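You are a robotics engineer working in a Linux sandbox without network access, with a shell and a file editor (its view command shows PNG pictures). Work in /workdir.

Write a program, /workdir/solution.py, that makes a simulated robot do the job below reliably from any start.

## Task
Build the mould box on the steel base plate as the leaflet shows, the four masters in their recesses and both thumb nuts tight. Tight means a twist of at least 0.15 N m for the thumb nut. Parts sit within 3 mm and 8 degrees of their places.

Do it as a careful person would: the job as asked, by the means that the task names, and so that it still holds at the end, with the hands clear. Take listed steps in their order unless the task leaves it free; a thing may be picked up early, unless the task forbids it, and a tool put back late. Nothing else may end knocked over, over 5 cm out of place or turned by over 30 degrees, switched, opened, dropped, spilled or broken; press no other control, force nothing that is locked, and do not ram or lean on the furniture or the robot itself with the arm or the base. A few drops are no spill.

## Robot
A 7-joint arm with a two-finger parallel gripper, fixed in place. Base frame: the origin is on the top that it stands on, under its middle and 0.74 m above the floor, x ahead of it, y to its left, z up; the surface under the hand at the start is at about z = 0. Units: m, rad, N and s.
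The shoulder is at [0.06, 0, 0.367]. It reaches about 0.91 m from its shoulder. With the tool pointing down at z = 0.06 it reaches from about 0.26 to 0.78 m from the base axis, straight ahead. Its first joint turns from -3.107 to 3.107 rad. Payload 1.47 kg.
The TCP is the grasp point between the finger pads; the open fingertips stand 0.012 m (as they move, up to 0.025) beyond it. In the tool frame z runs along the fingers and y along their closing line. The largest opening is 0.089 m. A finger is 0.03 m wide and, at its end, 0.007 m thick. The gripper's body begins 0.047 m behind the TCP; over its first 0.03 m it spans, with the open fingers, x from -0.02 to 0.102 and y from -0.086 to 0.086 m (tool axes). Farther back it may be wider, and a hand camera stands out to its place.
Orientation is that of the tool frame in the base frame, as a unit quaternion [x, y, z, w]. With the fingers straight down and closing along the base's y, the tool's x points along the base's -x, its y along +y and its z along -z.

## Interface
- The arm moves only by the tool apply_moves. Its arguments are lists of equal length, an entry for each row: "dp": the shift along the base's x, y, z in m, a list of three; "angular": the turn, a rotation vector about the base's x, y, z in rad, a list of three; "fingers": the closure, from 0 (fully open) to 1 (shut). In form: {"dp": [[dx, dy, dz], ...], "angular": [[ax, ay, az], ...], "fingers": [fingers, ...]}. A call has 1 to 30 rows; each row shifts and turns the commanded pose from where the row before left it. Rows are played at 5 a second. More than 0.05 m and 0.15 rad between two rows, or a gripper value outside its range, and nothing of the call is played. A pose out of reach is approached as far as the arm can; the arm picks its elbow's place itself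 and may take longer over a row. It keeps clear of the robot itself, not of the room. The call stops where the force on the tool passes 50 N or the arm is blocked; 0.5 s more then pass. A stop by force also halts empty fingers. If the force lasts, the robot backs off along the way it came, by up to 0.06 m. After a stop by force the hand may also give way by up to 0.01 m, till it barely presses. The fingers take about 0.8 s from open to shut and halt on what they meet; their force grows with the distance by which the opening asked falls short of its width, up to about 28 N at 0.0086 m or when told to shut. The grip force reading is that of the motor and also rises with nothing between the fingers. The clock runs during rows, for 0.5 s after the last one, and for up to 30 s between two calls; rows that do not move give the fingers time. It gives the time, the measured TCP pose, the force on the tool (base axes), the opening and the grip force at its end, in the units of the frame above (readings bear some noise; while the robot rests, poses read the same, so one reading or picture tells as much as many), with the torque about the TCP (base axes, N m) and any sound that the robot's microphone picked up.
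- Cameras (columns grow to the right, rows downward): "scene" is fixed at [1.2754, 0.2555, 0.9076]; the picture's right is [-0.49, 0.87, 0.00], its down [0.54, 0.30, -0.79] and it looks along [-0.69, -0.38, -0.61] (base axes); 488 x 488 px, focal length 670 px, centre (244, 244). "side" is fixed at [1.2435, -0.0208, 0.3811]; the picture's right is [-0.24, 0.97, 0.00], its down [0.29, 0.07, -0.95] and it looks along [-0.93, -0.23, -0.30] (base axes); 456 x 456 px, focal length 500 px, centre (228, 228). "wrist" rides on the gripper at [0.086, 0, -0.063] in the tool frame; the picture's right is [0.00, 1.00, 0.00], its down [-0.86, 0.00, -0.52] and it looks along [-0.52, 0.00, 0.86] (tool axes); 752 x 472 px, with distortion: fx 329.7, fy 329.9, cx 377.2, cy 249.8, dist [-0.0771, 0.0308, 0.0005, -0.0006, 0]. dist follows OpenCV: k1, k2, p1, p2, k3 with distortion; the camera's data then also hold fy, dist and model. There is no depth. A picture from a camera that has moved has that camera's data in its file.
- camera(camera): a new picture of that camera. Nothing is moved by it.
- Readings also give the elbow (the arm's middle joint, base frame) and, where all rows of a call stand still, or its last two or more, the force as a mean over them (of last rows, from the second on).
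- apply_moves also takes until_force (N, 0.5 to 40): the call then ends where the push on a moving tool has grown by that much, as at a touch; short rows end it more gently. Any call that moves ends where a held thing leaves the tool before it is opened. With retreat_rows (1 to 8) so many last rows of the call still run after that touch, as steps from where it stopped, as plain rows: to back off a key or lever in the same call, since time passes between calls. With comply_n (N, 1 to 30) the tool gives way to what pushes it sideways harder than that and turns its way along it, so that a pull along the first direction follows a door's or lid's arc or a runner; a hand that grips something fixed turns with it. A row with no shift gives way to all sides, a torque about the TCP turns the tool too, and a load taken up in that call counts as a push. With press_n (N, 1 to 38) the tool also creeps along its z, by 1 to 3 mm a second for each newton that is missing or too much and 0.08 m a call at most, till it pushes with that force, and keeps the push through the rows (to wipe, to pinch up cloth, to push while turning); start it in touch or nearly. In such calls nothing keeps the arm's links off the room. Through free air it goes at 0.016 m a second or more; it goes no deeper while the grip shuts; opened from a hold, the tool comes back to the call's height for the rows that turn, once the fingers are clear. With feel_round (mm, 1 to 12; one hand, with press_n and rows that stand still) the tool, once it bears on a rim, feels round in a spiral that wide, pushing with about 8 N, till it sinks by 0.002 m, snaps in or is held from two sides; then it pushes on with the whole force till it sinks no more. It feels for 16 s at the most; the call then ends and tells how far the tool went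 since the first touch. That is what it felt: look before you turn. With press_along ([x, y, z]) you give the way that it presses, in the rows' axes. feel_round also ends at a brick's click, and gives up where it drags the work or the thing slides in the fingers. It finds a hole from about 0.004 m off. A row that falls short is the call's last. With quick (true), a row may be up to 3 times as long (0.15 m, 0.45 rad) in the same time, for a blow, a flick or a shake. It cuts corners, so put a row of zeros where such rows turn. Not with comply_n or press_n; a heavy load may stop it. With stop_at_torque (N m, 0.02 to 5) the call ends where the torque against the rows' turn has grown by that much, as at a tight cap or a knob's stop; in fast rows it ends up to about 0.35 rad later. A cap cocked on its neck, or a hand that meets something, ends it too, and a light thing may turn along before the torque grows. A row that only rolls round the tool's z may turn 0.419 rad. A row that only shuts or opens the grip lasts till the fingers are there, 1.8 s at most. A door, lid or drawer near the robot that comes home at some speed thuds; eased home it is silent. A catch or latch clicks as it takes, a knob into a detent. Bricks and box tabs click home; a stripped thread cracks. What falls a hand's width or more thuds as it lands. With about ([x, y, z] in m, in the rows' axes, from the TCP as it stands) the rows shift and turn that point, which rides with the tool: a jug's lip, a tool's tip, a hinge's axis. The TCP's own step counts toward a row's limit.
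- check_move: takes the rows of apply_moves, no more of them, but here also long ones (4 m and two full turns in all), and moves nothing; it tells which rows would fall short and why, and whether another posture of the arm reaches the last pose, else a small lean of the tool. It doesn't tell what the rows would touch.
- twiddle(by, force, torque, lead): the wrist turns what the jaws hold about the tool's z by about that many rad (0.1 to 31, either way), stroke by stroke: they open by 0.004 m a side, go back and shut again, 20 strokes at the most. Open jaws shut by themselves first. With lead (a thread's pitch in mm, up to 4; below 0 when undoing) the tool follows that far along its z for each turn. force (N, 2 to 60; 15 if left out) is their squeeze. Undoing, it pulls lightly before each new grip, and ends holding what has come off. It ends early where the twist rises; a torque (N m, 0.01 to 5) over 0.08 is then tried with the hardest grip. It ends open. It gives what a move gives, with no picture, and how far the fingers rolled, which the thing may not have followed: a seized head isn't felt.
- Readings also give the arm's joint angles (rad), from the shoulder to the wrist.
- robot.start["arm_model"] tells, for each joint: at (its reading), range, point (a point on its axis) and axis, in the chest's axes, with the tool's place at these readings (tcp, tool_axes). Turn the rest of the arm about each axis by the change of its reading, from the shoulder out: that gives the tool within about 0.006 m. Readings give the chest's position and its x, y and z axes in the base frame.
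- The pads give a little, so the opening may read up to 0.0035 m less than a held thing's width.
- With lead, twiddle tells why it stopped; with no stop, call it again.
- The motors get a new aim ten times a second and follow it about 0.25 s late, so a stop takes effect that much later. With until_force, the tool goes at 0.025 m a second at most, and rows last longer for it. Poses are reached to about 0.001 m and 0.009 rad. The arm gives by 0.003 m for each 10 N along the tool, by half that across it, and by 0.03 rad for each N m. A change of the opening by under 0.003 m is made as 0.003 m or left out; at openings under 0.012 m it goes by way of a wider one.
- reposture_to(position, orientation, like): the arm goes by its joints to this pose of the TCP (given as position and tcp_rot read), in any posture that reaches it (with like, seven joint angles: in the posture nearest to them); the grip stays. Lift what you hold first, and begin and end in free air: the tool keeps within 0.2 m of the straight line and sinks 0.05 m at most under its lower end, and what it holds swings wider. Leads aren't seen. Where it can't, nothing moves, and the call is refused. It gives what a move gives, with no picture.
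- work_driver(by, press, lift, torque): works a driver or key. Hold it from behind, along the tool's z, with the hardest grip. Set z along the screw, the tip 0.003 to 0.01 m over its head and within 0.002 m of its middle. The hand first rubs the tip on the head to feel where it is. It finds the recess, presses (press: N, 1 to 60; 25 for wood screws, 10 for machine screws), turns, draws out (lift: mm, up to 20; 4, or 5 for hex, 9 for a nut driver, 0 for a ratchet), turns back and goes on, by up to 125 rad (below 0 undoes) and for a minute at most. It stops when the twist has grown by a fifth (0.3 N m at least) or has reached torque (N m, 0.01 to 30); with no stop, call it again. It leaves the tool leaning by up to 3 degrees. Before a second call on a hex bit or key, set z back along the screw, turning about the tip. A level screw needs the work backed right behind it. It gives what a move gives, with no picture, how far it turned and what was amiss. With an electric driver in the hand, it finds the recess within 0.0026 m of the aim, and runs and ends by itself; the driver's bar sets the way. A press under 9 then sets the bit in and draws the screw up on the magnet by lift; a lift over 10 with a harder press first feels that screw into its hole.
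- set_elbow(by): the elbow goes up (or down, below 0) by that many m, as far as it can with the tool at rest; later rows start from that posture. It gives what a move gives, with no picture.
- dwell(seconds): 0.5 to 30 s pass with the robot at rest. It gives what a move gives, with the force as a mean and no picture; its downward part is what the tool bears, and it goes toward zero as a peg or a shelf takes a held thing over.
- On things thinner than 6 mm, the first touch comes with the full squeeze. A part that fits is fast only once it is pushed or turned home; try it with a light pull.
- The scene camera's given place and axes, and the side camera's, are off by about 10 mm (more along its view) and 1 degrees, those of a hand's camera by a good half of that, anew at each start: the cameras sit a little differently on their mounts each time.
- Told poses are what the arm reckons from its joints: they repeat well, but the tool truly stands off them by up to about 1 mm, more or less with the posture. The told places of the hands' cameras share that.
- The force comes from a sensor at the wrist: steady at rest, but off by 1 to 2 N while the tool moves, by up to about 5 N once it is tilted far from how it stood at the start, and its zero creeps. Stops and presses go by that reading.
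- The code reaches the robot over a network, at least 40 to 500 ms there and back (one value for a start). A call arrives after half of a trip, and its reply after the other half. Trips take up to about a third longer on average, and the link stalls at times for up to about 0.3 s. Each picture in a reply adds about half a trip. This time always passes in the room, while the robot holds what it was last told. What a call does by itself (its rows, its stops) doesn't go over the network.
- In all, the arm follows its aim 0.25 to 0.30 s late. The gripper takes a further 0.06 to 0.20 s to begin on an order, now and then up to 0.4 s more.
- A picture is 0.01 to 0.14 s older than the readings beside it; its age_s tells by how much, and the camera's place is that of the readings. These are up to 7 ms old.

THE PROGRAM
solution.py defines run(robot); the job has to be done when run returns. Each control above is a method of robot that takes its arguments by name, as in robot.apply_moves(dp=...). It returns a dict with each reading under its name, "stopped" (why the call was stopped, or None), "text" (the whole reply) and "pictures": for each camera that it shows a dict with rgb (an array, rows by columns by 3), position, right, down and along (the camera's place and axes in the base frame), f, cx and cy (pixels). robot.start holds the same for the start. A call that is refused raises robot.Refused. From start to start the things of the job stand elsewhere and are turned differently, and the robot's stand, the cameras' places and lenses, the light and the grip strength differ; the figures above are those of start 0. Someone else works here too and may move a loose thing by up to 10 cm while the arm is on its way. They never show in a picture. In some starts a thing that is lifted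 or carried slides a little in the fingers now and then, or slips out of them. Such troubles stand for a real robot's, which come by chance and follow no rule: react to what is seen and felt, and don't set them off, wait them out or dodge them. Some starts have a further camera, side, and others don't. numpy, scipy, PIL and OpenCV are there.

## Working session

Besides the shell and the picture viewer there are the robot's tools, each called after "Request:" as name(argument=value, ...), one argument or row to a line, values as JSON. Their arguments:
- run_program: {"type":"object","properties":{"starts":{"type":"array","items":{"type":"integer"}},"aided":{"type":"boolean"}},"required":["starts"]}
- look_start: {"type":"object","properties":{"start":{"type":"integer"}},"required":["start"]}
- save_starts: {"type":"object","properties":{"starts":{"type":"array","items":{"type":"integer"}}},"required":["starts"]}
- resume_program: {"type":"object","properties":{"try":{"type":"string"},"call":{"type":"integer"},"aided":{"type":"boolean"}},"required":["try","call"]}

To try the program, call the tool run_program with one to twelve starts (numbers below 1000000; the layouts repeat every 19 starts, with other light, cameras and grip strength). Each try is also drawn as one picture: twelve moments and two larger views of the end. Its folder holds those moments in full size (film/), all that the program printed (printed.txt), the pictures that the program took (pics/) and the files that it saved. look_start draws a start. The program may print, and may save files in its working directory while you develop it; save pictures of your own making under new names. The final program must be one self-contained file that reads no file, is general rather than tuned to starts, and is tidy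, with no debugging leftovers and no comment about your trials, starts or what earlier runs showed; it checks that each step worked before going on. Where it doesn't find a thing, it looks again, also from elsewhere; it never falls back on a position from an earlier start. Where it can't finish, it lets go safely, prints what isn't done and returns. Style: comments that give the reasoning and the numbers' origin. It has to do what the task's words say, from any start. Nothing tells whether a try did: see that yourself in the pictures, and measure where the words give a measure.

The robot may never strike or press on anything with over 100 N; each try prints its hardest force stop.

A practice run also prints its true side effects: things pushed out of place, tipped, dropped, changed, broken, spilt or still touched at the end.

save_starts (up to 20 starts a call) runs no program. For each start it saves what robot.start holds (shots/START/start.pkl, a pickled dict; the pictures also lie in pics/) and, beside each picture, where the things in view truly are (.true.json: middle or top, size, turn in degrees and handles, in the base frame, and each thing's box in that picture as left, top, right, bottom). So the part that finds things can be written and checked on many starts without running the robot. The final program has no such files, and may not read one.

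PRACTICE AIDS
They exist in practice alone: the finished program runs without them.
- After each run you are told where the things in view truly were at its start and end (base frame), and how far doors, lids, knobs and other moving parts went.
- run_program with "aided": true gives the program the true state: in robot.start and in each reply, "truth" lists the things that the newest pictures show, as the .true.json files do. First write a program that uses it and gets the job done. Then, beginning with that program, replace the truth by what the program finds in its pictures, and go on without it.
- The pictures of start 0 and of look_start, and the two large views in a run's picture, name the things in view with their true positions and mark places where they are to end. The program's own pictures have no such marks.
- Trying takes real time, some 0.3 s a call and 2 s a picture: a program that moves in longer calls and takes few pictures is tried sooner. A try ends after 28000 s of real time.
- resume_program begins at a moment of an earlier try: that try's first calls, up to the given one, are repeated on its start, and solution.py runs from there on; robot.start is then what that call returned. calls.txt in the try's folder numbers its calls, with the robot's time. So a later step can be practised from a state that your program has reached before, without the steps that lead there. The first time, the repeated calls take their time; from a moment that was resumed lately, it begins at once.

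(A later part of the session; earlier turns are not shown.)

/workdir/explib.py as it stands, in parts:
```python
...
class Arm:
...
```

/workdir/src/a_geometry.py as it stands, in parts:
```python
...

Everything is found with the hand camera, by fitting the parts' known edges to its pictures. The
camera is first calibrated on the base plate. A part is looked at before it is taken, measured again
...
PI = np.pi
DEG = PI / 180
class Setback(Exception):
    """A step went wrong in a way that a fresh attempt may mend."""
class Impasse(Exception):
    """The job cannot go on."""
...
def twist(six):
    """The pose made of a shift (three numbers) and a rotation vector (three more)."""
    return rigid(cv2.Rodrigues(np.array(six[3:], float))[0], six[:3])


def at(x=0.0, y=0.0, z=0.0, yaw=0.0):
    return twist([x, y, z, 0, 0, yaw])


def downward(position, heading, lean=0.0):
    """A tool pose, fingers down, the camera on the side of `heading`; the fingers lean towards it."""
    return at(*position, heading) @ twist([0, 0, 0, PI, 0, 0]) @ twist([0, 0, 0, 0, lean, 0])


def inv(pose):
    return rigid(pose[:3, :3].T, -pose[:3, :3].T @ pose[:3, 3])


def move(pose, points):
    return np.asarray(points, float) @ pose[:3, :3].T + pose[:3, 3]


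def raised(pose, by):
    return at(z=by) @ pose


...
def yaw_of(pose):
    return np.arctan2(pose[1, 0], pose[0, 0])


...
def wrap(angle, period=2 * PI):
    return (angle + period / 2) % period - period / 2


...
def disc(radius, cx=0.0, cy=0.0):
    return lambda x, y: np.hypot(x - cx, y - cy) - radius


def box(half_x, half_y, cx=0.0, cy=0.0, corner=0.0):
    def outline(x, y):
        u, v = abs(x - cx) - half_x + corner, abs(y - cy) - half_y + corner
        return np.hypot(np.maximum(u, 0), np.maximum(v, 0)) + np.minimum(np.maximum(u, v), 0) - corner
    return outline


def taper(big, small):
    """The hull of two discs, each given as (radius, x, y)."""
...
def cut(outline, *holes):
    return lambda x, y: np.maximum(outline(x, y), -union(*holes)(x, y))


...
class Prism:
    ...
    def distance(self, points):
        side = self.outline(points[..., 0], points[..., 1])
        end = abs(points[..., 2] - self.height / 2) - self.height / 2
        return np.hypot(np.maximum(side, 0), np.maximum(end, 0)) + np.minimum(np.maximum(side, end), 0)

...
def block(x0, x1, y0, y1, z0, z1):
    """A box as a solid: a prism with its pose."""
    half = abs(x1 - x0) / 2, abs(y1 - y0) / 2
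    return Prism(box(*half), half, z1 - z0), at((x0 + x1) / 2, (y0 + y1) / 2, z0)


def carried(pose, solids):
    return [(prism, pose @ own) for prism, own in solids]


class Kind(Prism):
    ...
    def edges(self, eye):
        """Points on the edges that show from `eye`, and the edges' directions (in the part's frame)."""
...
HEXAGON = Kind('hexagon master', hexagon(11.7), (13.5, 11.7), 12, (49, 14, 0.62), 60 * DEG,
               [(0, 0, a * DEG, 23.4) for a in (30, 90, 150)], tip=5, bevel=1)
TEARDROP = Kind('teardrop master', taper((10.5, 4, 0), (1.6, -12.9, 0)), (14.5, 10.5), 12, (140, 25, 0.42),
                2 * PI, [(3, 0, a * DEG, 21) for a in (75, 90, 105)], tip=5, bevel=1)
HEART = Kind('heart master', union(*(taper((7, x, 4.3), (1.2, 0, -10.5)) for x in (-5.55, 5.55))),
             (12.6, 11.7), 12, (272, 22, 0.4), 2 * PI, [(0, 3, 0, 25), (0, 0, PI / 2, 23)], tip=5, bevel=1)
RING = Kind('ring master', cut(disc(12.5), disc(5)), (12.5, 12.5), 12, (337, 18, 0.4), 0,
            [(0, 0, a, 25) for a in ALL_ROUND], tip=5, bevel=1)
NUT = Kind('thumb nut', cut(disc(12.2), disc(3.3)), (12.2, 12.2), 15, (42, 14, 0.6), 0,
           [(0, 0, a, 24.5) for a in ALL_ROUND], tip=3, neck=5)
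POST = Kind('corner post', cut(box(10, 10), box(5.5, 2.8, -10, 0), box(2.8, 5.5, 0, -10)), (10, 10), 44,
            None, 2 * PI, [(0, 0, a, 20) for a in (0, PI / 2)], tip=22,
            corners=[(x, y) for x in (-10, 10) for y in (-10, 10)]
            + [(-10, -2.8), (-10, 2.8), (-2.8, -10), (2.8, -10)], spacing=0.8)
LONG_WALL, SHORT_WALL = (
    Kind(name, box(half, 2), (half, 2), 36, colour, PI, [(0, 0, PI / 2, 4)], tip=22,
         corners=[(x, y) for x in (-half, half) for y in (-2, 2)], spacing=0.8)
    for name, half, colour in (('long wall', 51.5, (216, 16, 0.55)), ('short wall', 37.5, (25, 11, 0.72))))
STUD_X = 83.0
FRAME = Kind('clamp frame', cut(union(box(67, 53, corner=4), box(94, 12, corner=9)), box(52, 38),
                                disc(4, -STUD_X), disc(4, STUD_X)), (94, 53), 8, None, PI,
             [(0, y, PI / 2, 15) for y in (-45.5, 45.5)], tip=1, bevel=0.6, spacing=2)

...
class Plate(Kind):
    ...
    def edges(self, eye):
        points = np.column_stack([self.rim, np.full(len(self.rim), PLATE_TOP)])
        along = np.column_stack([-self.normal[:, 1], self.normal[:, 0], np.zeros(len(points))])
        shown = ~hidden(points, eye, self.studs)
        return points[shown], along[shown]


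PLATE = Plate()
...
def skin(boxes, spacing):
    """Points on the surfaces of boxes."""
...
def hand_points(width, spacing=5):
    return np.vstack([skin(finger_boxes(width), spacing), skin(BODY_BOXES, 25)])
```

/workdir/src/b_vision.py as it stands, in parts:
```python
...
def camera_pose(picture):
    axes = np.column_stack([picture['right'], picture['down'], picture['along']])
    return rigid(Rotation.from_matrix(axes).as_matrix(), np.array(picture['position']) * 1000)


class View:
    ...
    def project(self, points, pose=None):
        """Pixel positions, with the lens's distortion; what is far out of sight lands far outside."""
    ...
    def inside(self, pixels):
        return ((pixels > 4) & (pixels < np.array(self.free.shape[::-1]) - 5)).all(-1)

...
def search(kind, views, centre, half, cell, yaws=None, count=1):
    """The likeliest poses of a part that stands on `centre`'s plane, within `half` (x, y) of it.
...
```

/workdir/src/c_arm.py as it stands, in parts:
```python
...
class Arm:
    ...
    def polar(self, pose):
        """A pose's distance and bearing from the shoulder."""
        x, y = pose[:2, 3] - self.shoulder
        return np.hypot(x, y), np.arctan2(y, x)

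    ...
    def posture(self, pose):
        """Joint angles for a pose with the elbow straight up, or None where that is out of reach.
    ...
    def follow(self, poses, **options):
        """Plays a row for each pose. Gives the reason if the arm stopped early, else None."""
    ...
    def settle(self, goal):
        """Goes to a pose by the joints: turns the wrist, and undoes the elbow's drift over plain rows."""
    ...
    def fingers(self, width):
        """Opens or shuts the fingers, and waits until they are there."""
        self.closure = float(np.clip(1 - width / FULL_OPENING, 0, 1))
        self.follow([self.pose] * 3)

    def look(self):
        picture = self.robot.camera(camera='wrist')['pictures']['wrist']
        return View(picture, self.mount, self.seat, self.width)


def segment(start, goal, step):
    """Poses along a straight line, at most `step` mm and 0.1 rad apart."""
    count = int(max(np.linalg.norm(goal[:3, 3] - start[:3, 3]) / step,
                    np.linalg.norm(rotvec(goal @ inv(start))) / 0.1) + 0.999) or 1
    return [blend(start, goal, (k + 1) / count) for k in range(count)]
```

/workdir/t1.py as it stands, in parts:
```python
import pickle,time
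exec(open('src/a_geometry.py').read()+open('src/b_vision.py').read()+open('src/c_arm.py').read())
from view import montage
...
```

View /workdir/pics/a.png

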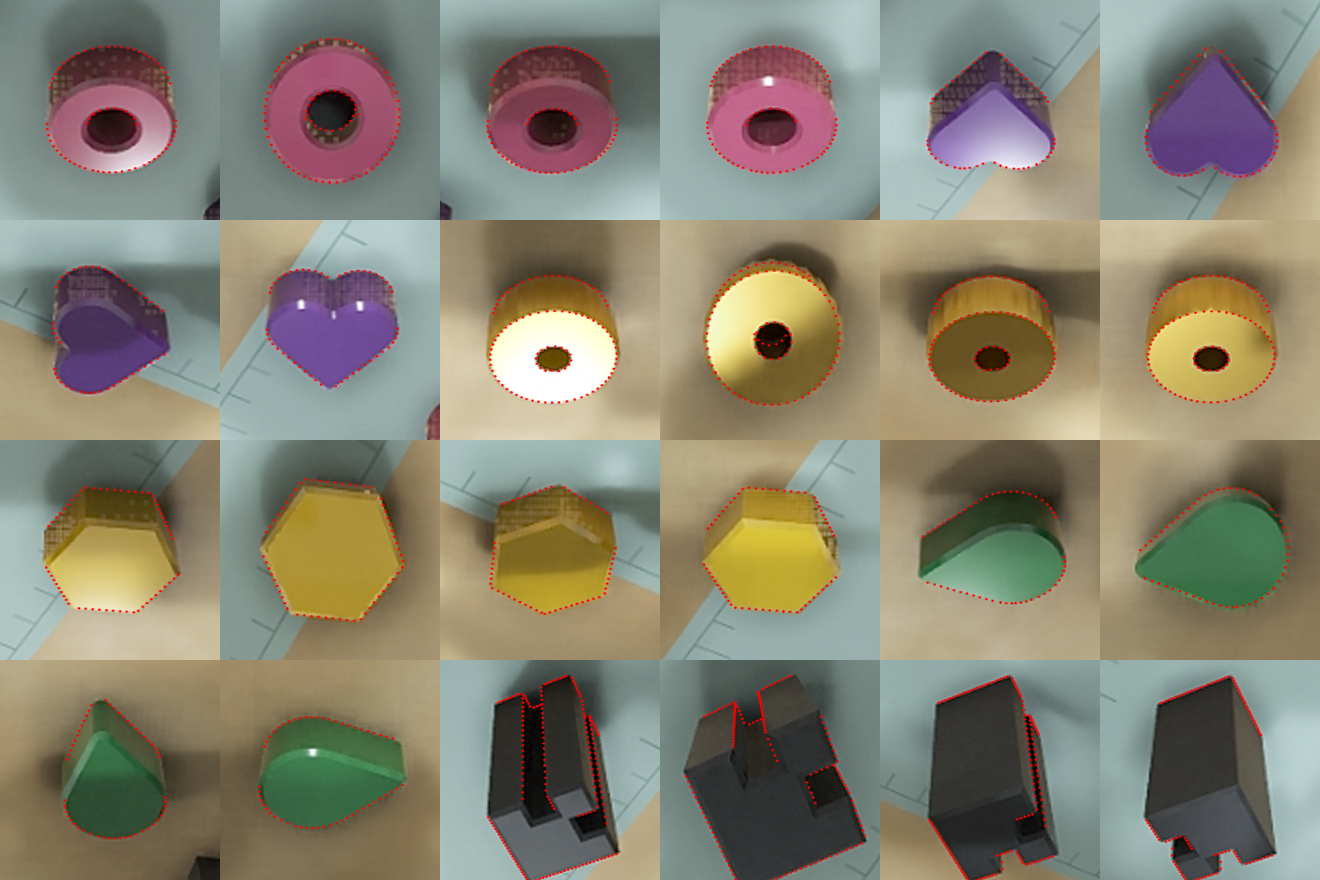

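```bash
cd /workdir && python3 - <<'E'
s=open('src/a_geometry.py').read()
s=s.replace("tip=5, bevel=1)","tip=5, bevel=1.2)").replace("taper((10.5, 4, 0), (1.6, -12.9, 0))","taper((10.45, 4, 0), (1.2, -13.3, 0))")
s=s.replace("taper((7, x, 4.3), (1.2, 0, -10.5)) for x in (-5.55, 5.55)","taper((7, x, 4.3), (1.1, 0, -10.5)) for x in (-5.5, 5.5)")
s=s.replace("cut(disc(12.2), disc(3.3)), (12.2, 12.2)","cut(disc(12), disc(3.3)), (12.5, 12.5)")
s=s.replace("box(5.5, 2.8, -10, 0), box(2.8, 5.5, 0, -10)","box(5.1, 2.5, -10, 0), box(2.5, 5.1, 0, -10)").replace("[(-10, -2.8), (-10, 2.8), (-2.8, -10), (2.8, -10)]","[(-10, -2.5), (-10, 2.5), (-2.5, -10), (2.5, -10)]").replace("for a in (0, PI / 2)], tip=22,","for a in (0, PI / 2)], tip=22, bevel=1.2,")
s=s.replace("box(52, 38),","box(52, 38.2),").replace("tip=1, bevel=0.6","tip=1, bevel=0.8")
open('src/a_geometry.py','w').write(s)
E
cat > src/d_bench.py <<'E'

# ------------------------------------------------------------------------------------------ bench

class Thing:
    def __init__(self, kind, pose):
        self.kind, self.pose = kind, pose


STOCK = {HEXAGON: 1, TEARDROP: 1, HEART: 1, RING: 1, POST: 4, LONG_WALL: 2, SHORT_WALL: 2, FRAME: 1, NUT: 2}
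WALLS = (LONG_WALL, SHORT_WALL)
RACK_FLOOR = 6.0  # the walls stand this high in the rack's grooves, whose lands are 15 mm high
SLAB = block(-80, 180, -125, 320, 0, 105)  # what the robot is bolted to
LEAFLET_FOOT, LEAFLET_LEAN, LEAFLET_TOP = 166.0, 27 * DEG, 270.0  # the row of leaflets behind the plate
OVER_LOOSE = 54.0  # nothing loose is taller than a post, 44 mm
UPRIGHT_REACH = (265.0, 660.0)  # from the shoulder, where the upright tool is free at any height


class Bench:
    """What is known of the things on the bench, and how to look at them and move among them."""

    def __init__(self, robot):
        self.arm = Arm(robot)
        self.plate = None
        self.loose, self.built, self.rack = [], [], []
        self.load = None  # the held thing, with its pose in the tool's frame

    # Moving about.

    def solids(self, but=None):
        known = [(thing.kind, thing.pose) for thing in self.loose + self.built if thing is not but]
        return known + self.rack + carried(self.plate, [(PLATE, np.eye(4)), *PLATE.studs])

    def room(self, points, but=None):
        """The least distance from these points to anything known but the bench's top, up to 30 mm."""
        if self.plate is None:
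            return min(30.0, points[:, 2].min() - LEAFLET_TOP)
        _, y, z = move(inv(self.plate), points).T
        leaflet = np.maximum((LEAFLET_FOOT - y) * np.cos(LEAFLET_LEAN) + z * np.sin(LEAFLET_LEAN), z - LEAFLET_TOP)
        least, low = min(30.0, leaflet.min()), points[points[:, 2] < 140]
        for prism, pose in [SLAB, *self.solids(but)]:
            near = low[np.linalg.norm(low - pose[:3, 3], axis=1) < np.hypot(*prism.half) + prism.height + least]
            least = min(least, prism.distance(move(inv(pose), near)).min(initial=least))
        return least

    def hull(self):
        """Points on the hand and on what it holds, in the tool's frame."""
        points = hand_points(self.arm.width, 10)
        if self.load:
            (x, y), top = self.load.kind.half, self.load.kind.height
            points = np.vstack([points, move(self.load.pose, skin([(-x, x, -y, y, 0, top)], 8))])
        return points

    def hub(self, radius, bearing, height, wrist):
        position = self.arm.shoulder + radius * np.array([np.cos(bearing), np.sin(bearing)])
        return downward([*position, height], bearing + wrist)

    def travel(self, goal):
        """Goes up, round the base in an arc, and down to `goal`, as low as the things between allow."""
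        arm, hull, ends = self.arm, self.hull(), []
        for pose in (arm.pose, goal):
            radius, bearing = arm.polar(pose)
            ends.append([np.clip(radius, *UPRIGHT_REACH), bearing, pose[2, 3], wrap(yaw_of(pose) - bearing)])
        ends = np.array(ends)
        floor = OVER_LOOSE + hull[:, 2].max()
        for height, turn_at in ((floor + 15 * k, side) for k in range(22) for side in (1, 0)):
            a, b = np.maximum(ends, [0, -np.inf, height, -np.inf])
            shares = np.linspace(0, 1, int(np.hypot(a[0] - b[0], 500 * (a[1] - b[1])) / 25 + abs(a[2] - b[2]) / 25) + 2)
            arc = [self.hub(*(a + (b - a) * share)[:3], (b, a)[turn_at][3]) for share in shares]
            turn = [self.hub(*(a, b)[turn_at][:3], wrist) for wrist in np.linspace(a[3], b[3], 16)]
            above = [raised(pose, end[2] - pose[2, 3]) for pose, end in ((arm.pose, a), (goal, b))]
            out, back = segment(above[0], self.hub(*a), 25), segment(self.hub(*b), above[1], 25)
            if all(self.room(move(pose, hull)) > 9 for pose in out + turn + arc + back):
                break
        else:
            raise Setback('there is no free way for the hand')
        legs = [lambda: arm.follow(segment(arm.pose, above[0], 20) + out),
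                lambda: None if turn_at else arm.settle(turn[-1]),
                lambda: arm.follow(arc[1:]),
                lambda: arm.settle(self.hub(*b)),
                lambda: arm.follow(back + segment(above[1], goal, 20))]
        for leg in legs:
            stop = leg()
            if stop:
                raise Setback(f'the arm stopped on its way ({stop})')

    def viewpoint(self, spot, height, lean=25 * DEG, wrists=(0, 1, -1, 2, -2)):
        """A tool pose from which the camera, `height` over the bench, looks at `spot`."""
        bearing = self.arm.polar(at(*spot))[1]
        for pull in np.arange(0, 400, 30):
            for wrist in wrists:
                pose = downward([0, 0, 0], bearing + wrist, lean)
                eye = pose @ self.arm.seat
                pose[:3, 3] = [*spot, 0] + eye[:3, 2] * height / eye[2, 2] - eye[:3, 3]
                radius, own = self.arm.polar(pose)
                pose[:2, 3] += np.sign(450 - radius) * pull * np.array([np.cos(own), np.sin(own)])
                if self.arm.posture(pose) is not None and self.room(move(pose, self.hull())) > 15:
                    return pose
        raise Setback('a place cannot be looked at')

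    def look_at(self, spot, height, **how):
        self.travel(self.viewpoint(spot, height, **how))
        return self.arm.look()

    # Finding the plate.

    def find_plate(self):
        """Looks from high up: where the scene camera points, then all round the front of the robot."""
        scene = camera_pose(self.arm.robot.start['pictures']['scene'])
        spots = [(scene[:3, 3] - scene[:3, 2] * scene[2, 3] / scene[2, 2])[:2]]
        spots += [self.hub(500, bearing * DEG, 0, 0)[:2, 3] for bearing in (-35, 0, 35, -70, 70)]
        for spot in spots:
            view = self.look_at(spot, 430)
            (pose, score), = search(PLATE, [view], at(*spot), (300, 300), 2.0)
            pose, _ = fit(PLATE, pose, [view], (10, 10, 5, 0.01, 0.01, 0.1))
            (pose, score), = search(PLATE, [view], at(*pose[:2, 3]), (10, 10), 1.0, yaw_of(pose) + np.array([0, PI]))
            print(f'plate? {pose[:2, 3].round(1)} {yaw_of(pose) / DEG:.1f} {score:.2f}')
            if score > 0.55:
                self.plate = pose
                return
        raise Impasse('the base plate was not found')

    def calibrate(self):
        """Finds how the camera truly sits on the hand, from views of the plate all round.

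        The camera's told place is some 5 mm off, against 0.8 mm of play. Different headings show its
        offset across the tool, and views aimed at different ends of the plate show its turn.
        """
        arm, views, poses = self.arm, [], []
        for wrist, x, y, height in ((-2.6, 0, -20, 175), (-1.3, 35, 0, 200), (0, -35, -20, 175), (0, 40, 10, 230),
                                    (1.3, -35, 0, 200), (2.6, 20, -20, 175)):
            view = self.look_at(move(self.plate, [x, y, 0])[:2], height, lean=0, wrists=(wrist, 0.8 * wrist))
            (pose, _), = search(PLATE, [view], self.plate, (20, 20), 1.0, np.arange(-3, 3.1) * DEG)
            pose, met = fit(PLATE, pose, [view], (8, 8, 8, 0.03, 0.03, 0.05), reaches=(8, 6, 4, 3, 2, 1.5))
            print(f'calib {pose[:3, 3].round(1)} {yaw_of(pose) / DEG:.1f} {met:.2f}')
            if met > 0.45:
                views.append(view)
                poses.append(pose)
        if len(views) < 4:
            raise Impasse('the base plate does not show well enough to calibrate the camera')
        points = PLATE.edges(np.array([0, 0, 500]))[0][::12]
        seen = [view.project(move(pose, points)) for view, pose in zip(views, poses)]

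        def errors(x):
            placed = move(self.plate @ at(x[6], x[7], 0, x[8] / 100), points)
            mount = twist([*x[:3], *x[3:6] / 100])
            gaps = [(view.project(placed, view.told @ mount) - pixels)[view.inside(pixels)].ravel()
                    for view, pixels in zip(views, seen)]
            return np.concatenate([*gaps, 0.05 * x[:6]])

        solution = least_squares(errors, np.zeros(9), loss='soft_l1')
        x = solution.x
        arm.mount, self.plate = twist([*x[:3], *x[3:6] / 100]), self.plate @ at(x[6], x[7], 0, x[8] / 100)
        print(f'mount {x[:6].round(2)} plate {self.plate[:2, 3].round(2)} {yaw_of(self.plate) / DEG:.2f} rms {solution.fun.std():.2f}')

    # Finding the parts.

    def survey(self):
        spots = [(230, 20), (170, -200), (0, 20), (-60, -220), (-270, -170), (-230, 20)]
        views = [self.look_at(move(self.plate, [*spot, 0])[:2], 310) for spot in spots]
        return views

E
cat > src/e_job.py <<'E'

def run(robot):
    bench = Bench(robot)
    bench.arm.fingers(30)
    bench.find_plate()
    bench.calibrate()
    bench.survey()
E
cat > shim.py <<'E'


# ---- development recorder
_run = run
def run(robot):
    import pickle, time
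    log = []
    def strip(r):
        r = dict(r)
        if r.get('pictures'): r['pictures'] = {c: {k: v for k, v in p.items() if k != 'rgb'} for c, p in r['pictures'].items()}
        return r
    class Rec:
        Refused = robot.Refused
        start = robot.start
        def __getattr__(s, name):
            def call(**kw):
                try: r = getattr(robot, name)(**kw)
                except robot.Refused as e:
                    log.append((name, kw, str(e))); raise
                log.append((name, kw, strip(r))); return r
            return call
    t = time.time()
    try: _run(Rec())
    finally:
        pickle.dump((strip(robot.start), log), open('log.pkl', 'wb')); print('real', round(time.time() - t), 'cpu', round(time.process_time()))
E
cat > build.sh <<'E'
#!/bin/bash
cd /workdir; cat src/a_*.py src/b_*.py src/c_*.py src/d_*.py src/e_*.py > main.py
if [ "$1" == "final" ]; then cp main.py solution.py; else cat main.py shim.py > solution.py; fi
python3 -c "import ast;ast.parse(open('/workdir/solution.py').read())"
E
chmod +x build.sh; ./build.sh; df -h /workdir | tail -1
```

```text
/dev/vda        252G  1.6G   80G   2% /
```

Request:
run_program(
  starts=[0,3,5],
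)

```text
start 0: the program ran to its end; ended at 109 s after 66 calls; force stops 0; side effects: none; picture: runs/005_start0/film.png
truly, at the start (base frame, m): ring master middle [0.383, -0.173, 0.006], turned -53.0 degrees; hexagon master middle [0.562, -0.154, 0.006], turned 25.0 degrees; teardrop master middle [0.288, -0.441, 0.006], turned 129.0 degrees; heart master middle [0.469, -0.205, 0.006], turned 144.0 degrees; corner post middle [0.417, -0.221, 0.022], turned 39.0 degrees; corner post middle [0.505, -0.441, 0.022], turned 33.0 degrees; corner post middle [0.184, -0.422, 0.022], turned 153.0 degrees; corner post middle [0.239, -0.056, 0.022], turned -179.0 degrees; long wall middle [0.223, -0.326, 0.024], turned -165.0 degrees; long wall middle [0.231, -0.355, 0.024], turned -165.0 degrees; short wall middle [0.208, -0.268, 0.024], turned -165.0 degrees; short wall middle [0.215, -0.297, 0.024], turned -165.0 degrees; clamp frame middle [0.638, -0.319, 0.004], turned -100.0 degrees; thumb nut middle [0.641, -0.068, 0.008], turned -69.0 degrees; thumb nut middle [0.449, -0.146, 0.008], turned -145.0 degrees; hair slide middle [0.056, -0.435, 0.006], turned -176.0 degrees
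truly, at the end (base frame, m): ring master middle [0.383, -0.173, 0.006], turned -53.0 degrees; hexagon master middle [0.562, -0.154, 0.006], turned 25.0 degrees; teardrop master middle [0.288, -0.441, 0.006], turned 129.0 degrees; heart master middle [0.469, -0.205, 0.006], turned 144.0 degrees; corner post middle [0.417, -0.221, 0.022], turned 39.0 degrees; corner post middle [0.505, -0.441, 0.022], turned 33.0 degrees; corner post middle [0.184, -0.422, 0.022], turned 153.0 degrees; corner post middle [0.239, -0.056, 0.022], turned -179.0 degrees; long wall middle [0.223, -0.326, 0.024], turned -165.0 degrees; long wall middle [0.231, -0.355, 0.024], turned -165.0 degrees; short wall middle [0.208, -0.268, 0.024], turned -165.0 degrees; short wall middle [0.215, -0.297, 0.024], turned -165.0 degrees; clamp frame middle [0.638, -0.319, 0.004], turned -100.0 degrees; thumb nut middle [0.641, -0.068, 0.008], turned -69.0 degrees; thumb nut middle [0.449, -0.146, 0.008], turned -145.0 degrees; white bead middle [0.741, -0.343, 0.006], turned 73.0 degrees
plate? [ 414.8 -323.5] -179.4 1.01
calib [ 427.4 -316.6    3.5] -179.3 0.84
calib [ 417.5 -318.3    3.1] -179.2 0.84
calib [ 418.  -330.2    3.9] -179.3 0.80
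calib [ 416.1 -328.6    3.4] -179.2 0.82
calib [ 427.5 -333.     3.5] -179.3 0.88
calib [ 432.3 -323.4    3.4] -179.1 0.81
mount [-6.36 -2.98  1.91  0.17 -0.9   1.01] plate [ 423.88 -324.54] 179.99 rms 0.27
real 108 cpu 8

start 3: the program ran to its end; ended at 124 s after 66 calls; force stops 0; side effects: none; picture: runs/005_start3/film.png
truly, at the start (base frame, m): ring master middle [0.652, -0.205, 0.006], turned -44.0 degrees; hexagon master middle [0.439, -0.28, 0.006], turned 177.0 degrees; teardrop master middle [0.728, -0.172, 0.006], turned 129.0 degrees; heart master middle [0.578, -0.252, 0.006], turned 163.0 degrees; corner post middle [0.583, 0.059, 0.022], turned -167.0 degrees; corner post middle [0.518, -0.264, 0.022], turned -109.0 degrees; corner post middle [0.695, -0.096, 0.022], turned 105.0 degrees; corner post middle [0.634, -0.019, 0.022], turned -65.0 degrees; long wall middle [0.701, -0.276, 0.024], turned -45.0 degrees; long wall middle [0.722, -0.255, 0.024], turned -45.0 degrees; short wall middle [0.658, -0.319, 0.024], turned -45.0 degrees; short wall middle [0.68, -0.298, 0.024], turned -45.0 degrees; clamp frame middle [0.459, 0.054, 0.004], turned 47.0 degrees; thumb nut middle [0.234, 0.016, 0.008], turned -46.0 degrees; thumb nut middle [0.304, -0.012, 0.008], turned -93.0 degrees; moulding base plate middle [0.566, -0.107, 0.033], turned -45.0 degrees
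truly, at the end (base frame, m): ring master middle [0.652, -0.205, 0.006], turned -44.0 degrees; hexagon master middle [0.439, -0.28, 0.006], turned 177.0 degrees; teardrop master middle [0.728, -0.172, 0.006], turned 129.0 degrees; heart master middle [0.578, -0.252, 0.006], turned 163.0 degrees; corner post middle [0.583, 0.059, 0.022], turned -167.0 degrees; corner post middle [0.518, -0.264, 0.022], turned -109.0 degrees; corner post middle [0.695, -0.096, 0.022], turned 105.0 degrees; corner post middle [0.634, -0.019, 0.022], turned -65.0 degrees; long wall middle [0.701, -0.276, 0.024], turned -45.0 degrees; long wall middle [0.722, -0.255, 0.024], turned -45.0 degrees; short wall middle [0.658, -0.319, 0.024], turned -45.0 degrees; short wall middle [0.68, -0.298, 0.024], turned -45.0 degrees; clamp frame middle [0.459, 0.054, 0.004], turned 47.0 degrees; thumb nut middle [0.234, 0.016, 0.008], turned -46.0 degrees; thumb nut middle [0.304, -0.012, 0.008], turned -93.0 degrees; white bead middle [0.355, 0.13, 0.006], turned -152.0 degrees
plate? [ 563.3 -101.1] -45.0 0.97
calib [ 570.1 -110.5   -1.6] -45.1 0.82
calib [ 570.9 -104.    -1.2] -45.1 0.79
calib [ 564.7 -102.    -1.8] -45.2 0.79
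calib [ 5.646e+02 -1.017e+02 -3.000e-01] -45.1 0.79
calib [ 560.4 -107.5   -1.4] -45.2 0.83
calib [ 565.  -111.8   -1.9] -45.1 0.77
mount [ 3.65  0.62 -2.69  0.97  0.44 -0.06] plate [ 566.19 -106.84] -44.98 rms 0.22
real 113 cpu 7

start 5: the program crashed; ended at 58 s after 36 calls; force stops 0; side effects: none; picture: runs/005_start5/film.png
truly, at the start (base frame, m): ring master middle [0.487, 0.363, 0.006], turned 68.0 degrees; hexagon master middle [0.415, 0.302, 0.006], turned -10.0 degrees; teardrop master middle [0.224, 0.188, 0.006], turned 55.0 degrees; heart master middle [0.508, 0.056, 0.006], turned -104.0 degrees; corner post middle [0.677, 0.181, 0.022], turned 22.0 degrees; corner post middle [0.336, 0.251, 0.022], turned 70.0 degrees; corner post middle [0.396, 0.228, 0.022], turned 116.0 degrees; corner post middle [0.642, 0.153, 0.022], turned -24.0 degrees; long wall middle [0.372, 0.095, 0.024], turned -135.0 degrees; long wall middle [0.393, 0.074, 0.024], turned -135.0 degrees; short wall middle [0.33, 0.137, 0.024], turned -135.0 degrees; short wall middle [0.351, 0.116, 0.024], turned -135.0 degrees; clamp frame middle [0.609, 0.415, 0.004], turned 150.0 degrees; thumb nut middle [0.697, 0.52, 0.008], turned 15.0 degrees; thumb nut middle [0.61, 0.111, 0.008], turned -153.0 degrees; moulding base plate middle [0.53, 0.211, 0.033], turned -135.0 degrees
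truly, at the end (base frame, m): ring master middle [0.487, 0.363, 0.006], turned 68.0 degrees; hexagon master middle [0.415, 0.302, 0.006], turned -10.0 degrees; teardrop master middle [0.224, 0.188, 0.006], turned 55.0 degrees; heart master middle [0.508, 0.056, 0.006], turned -104.0 degrees; corner post middle [0.677, 0.181, 0.022], turned 22.0 degrees; corner post middle [0.336, 0.251, 0.022], turned 70.0 degrees; corner post middle [0.396, 0.228, 0.022], turned 116.0 degrees; corner post middle [0.642, 0.153, 0.022], turned -24.0 degrees; long wall middle [0.372, 0.095, 0.024], turned -135.0 degrees; long wall middle [0.393, 0.074, 0.024], turned -135.0 degrees; short wall middle [0.33, 0.137, 0.024], turned -135.0 degrees; short wall middle [0.351, 0.116, 0.024], turned -135.0 degrees; clamp frame middle [0.609, 0.415, 0.004], turned 150.0 degrees; thumb nut middle [0.697, 0.52, 0.008], turned 15.0 degrees; thumb nut middle [0.61, 0.111, 0.008], turned -153.0 degrees; moulding base plate middle [0.53, 0.211, 0.033], turned -135.0 degrees
plate? [535.3 210.4] -134.2 0.74
calib [518.3 207.5   1.7] -134.3 0.33
calib [532.2 202.7  11.3] -133.4 0.56
calib [528.3 209.    3. ] -134.3 0.29
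calib [539.2 212.7  12.6] -134.1 0.75
calib [530.9 221.3  12.8] -134.2 0.71
calib [520.5 215.7   6.6] -134.0 0.42
real 61 cpu 7
Traceback (most recent call last):
  File "solution.py", line 789, in run
    try: _run(Rec())
         ~~~~^^^^^^^
  File "solution.py", line 765, in run
    bench.calibrate()
    ~~~~~~~~~~~~~~~^^
  File "solution.py", line 737, in calibrate
    raise Impasse('the base plate does not show well enough to calibrate the camera')
<run_path>.Impasse: the base plate does not show well enough to calibrate the camera
```

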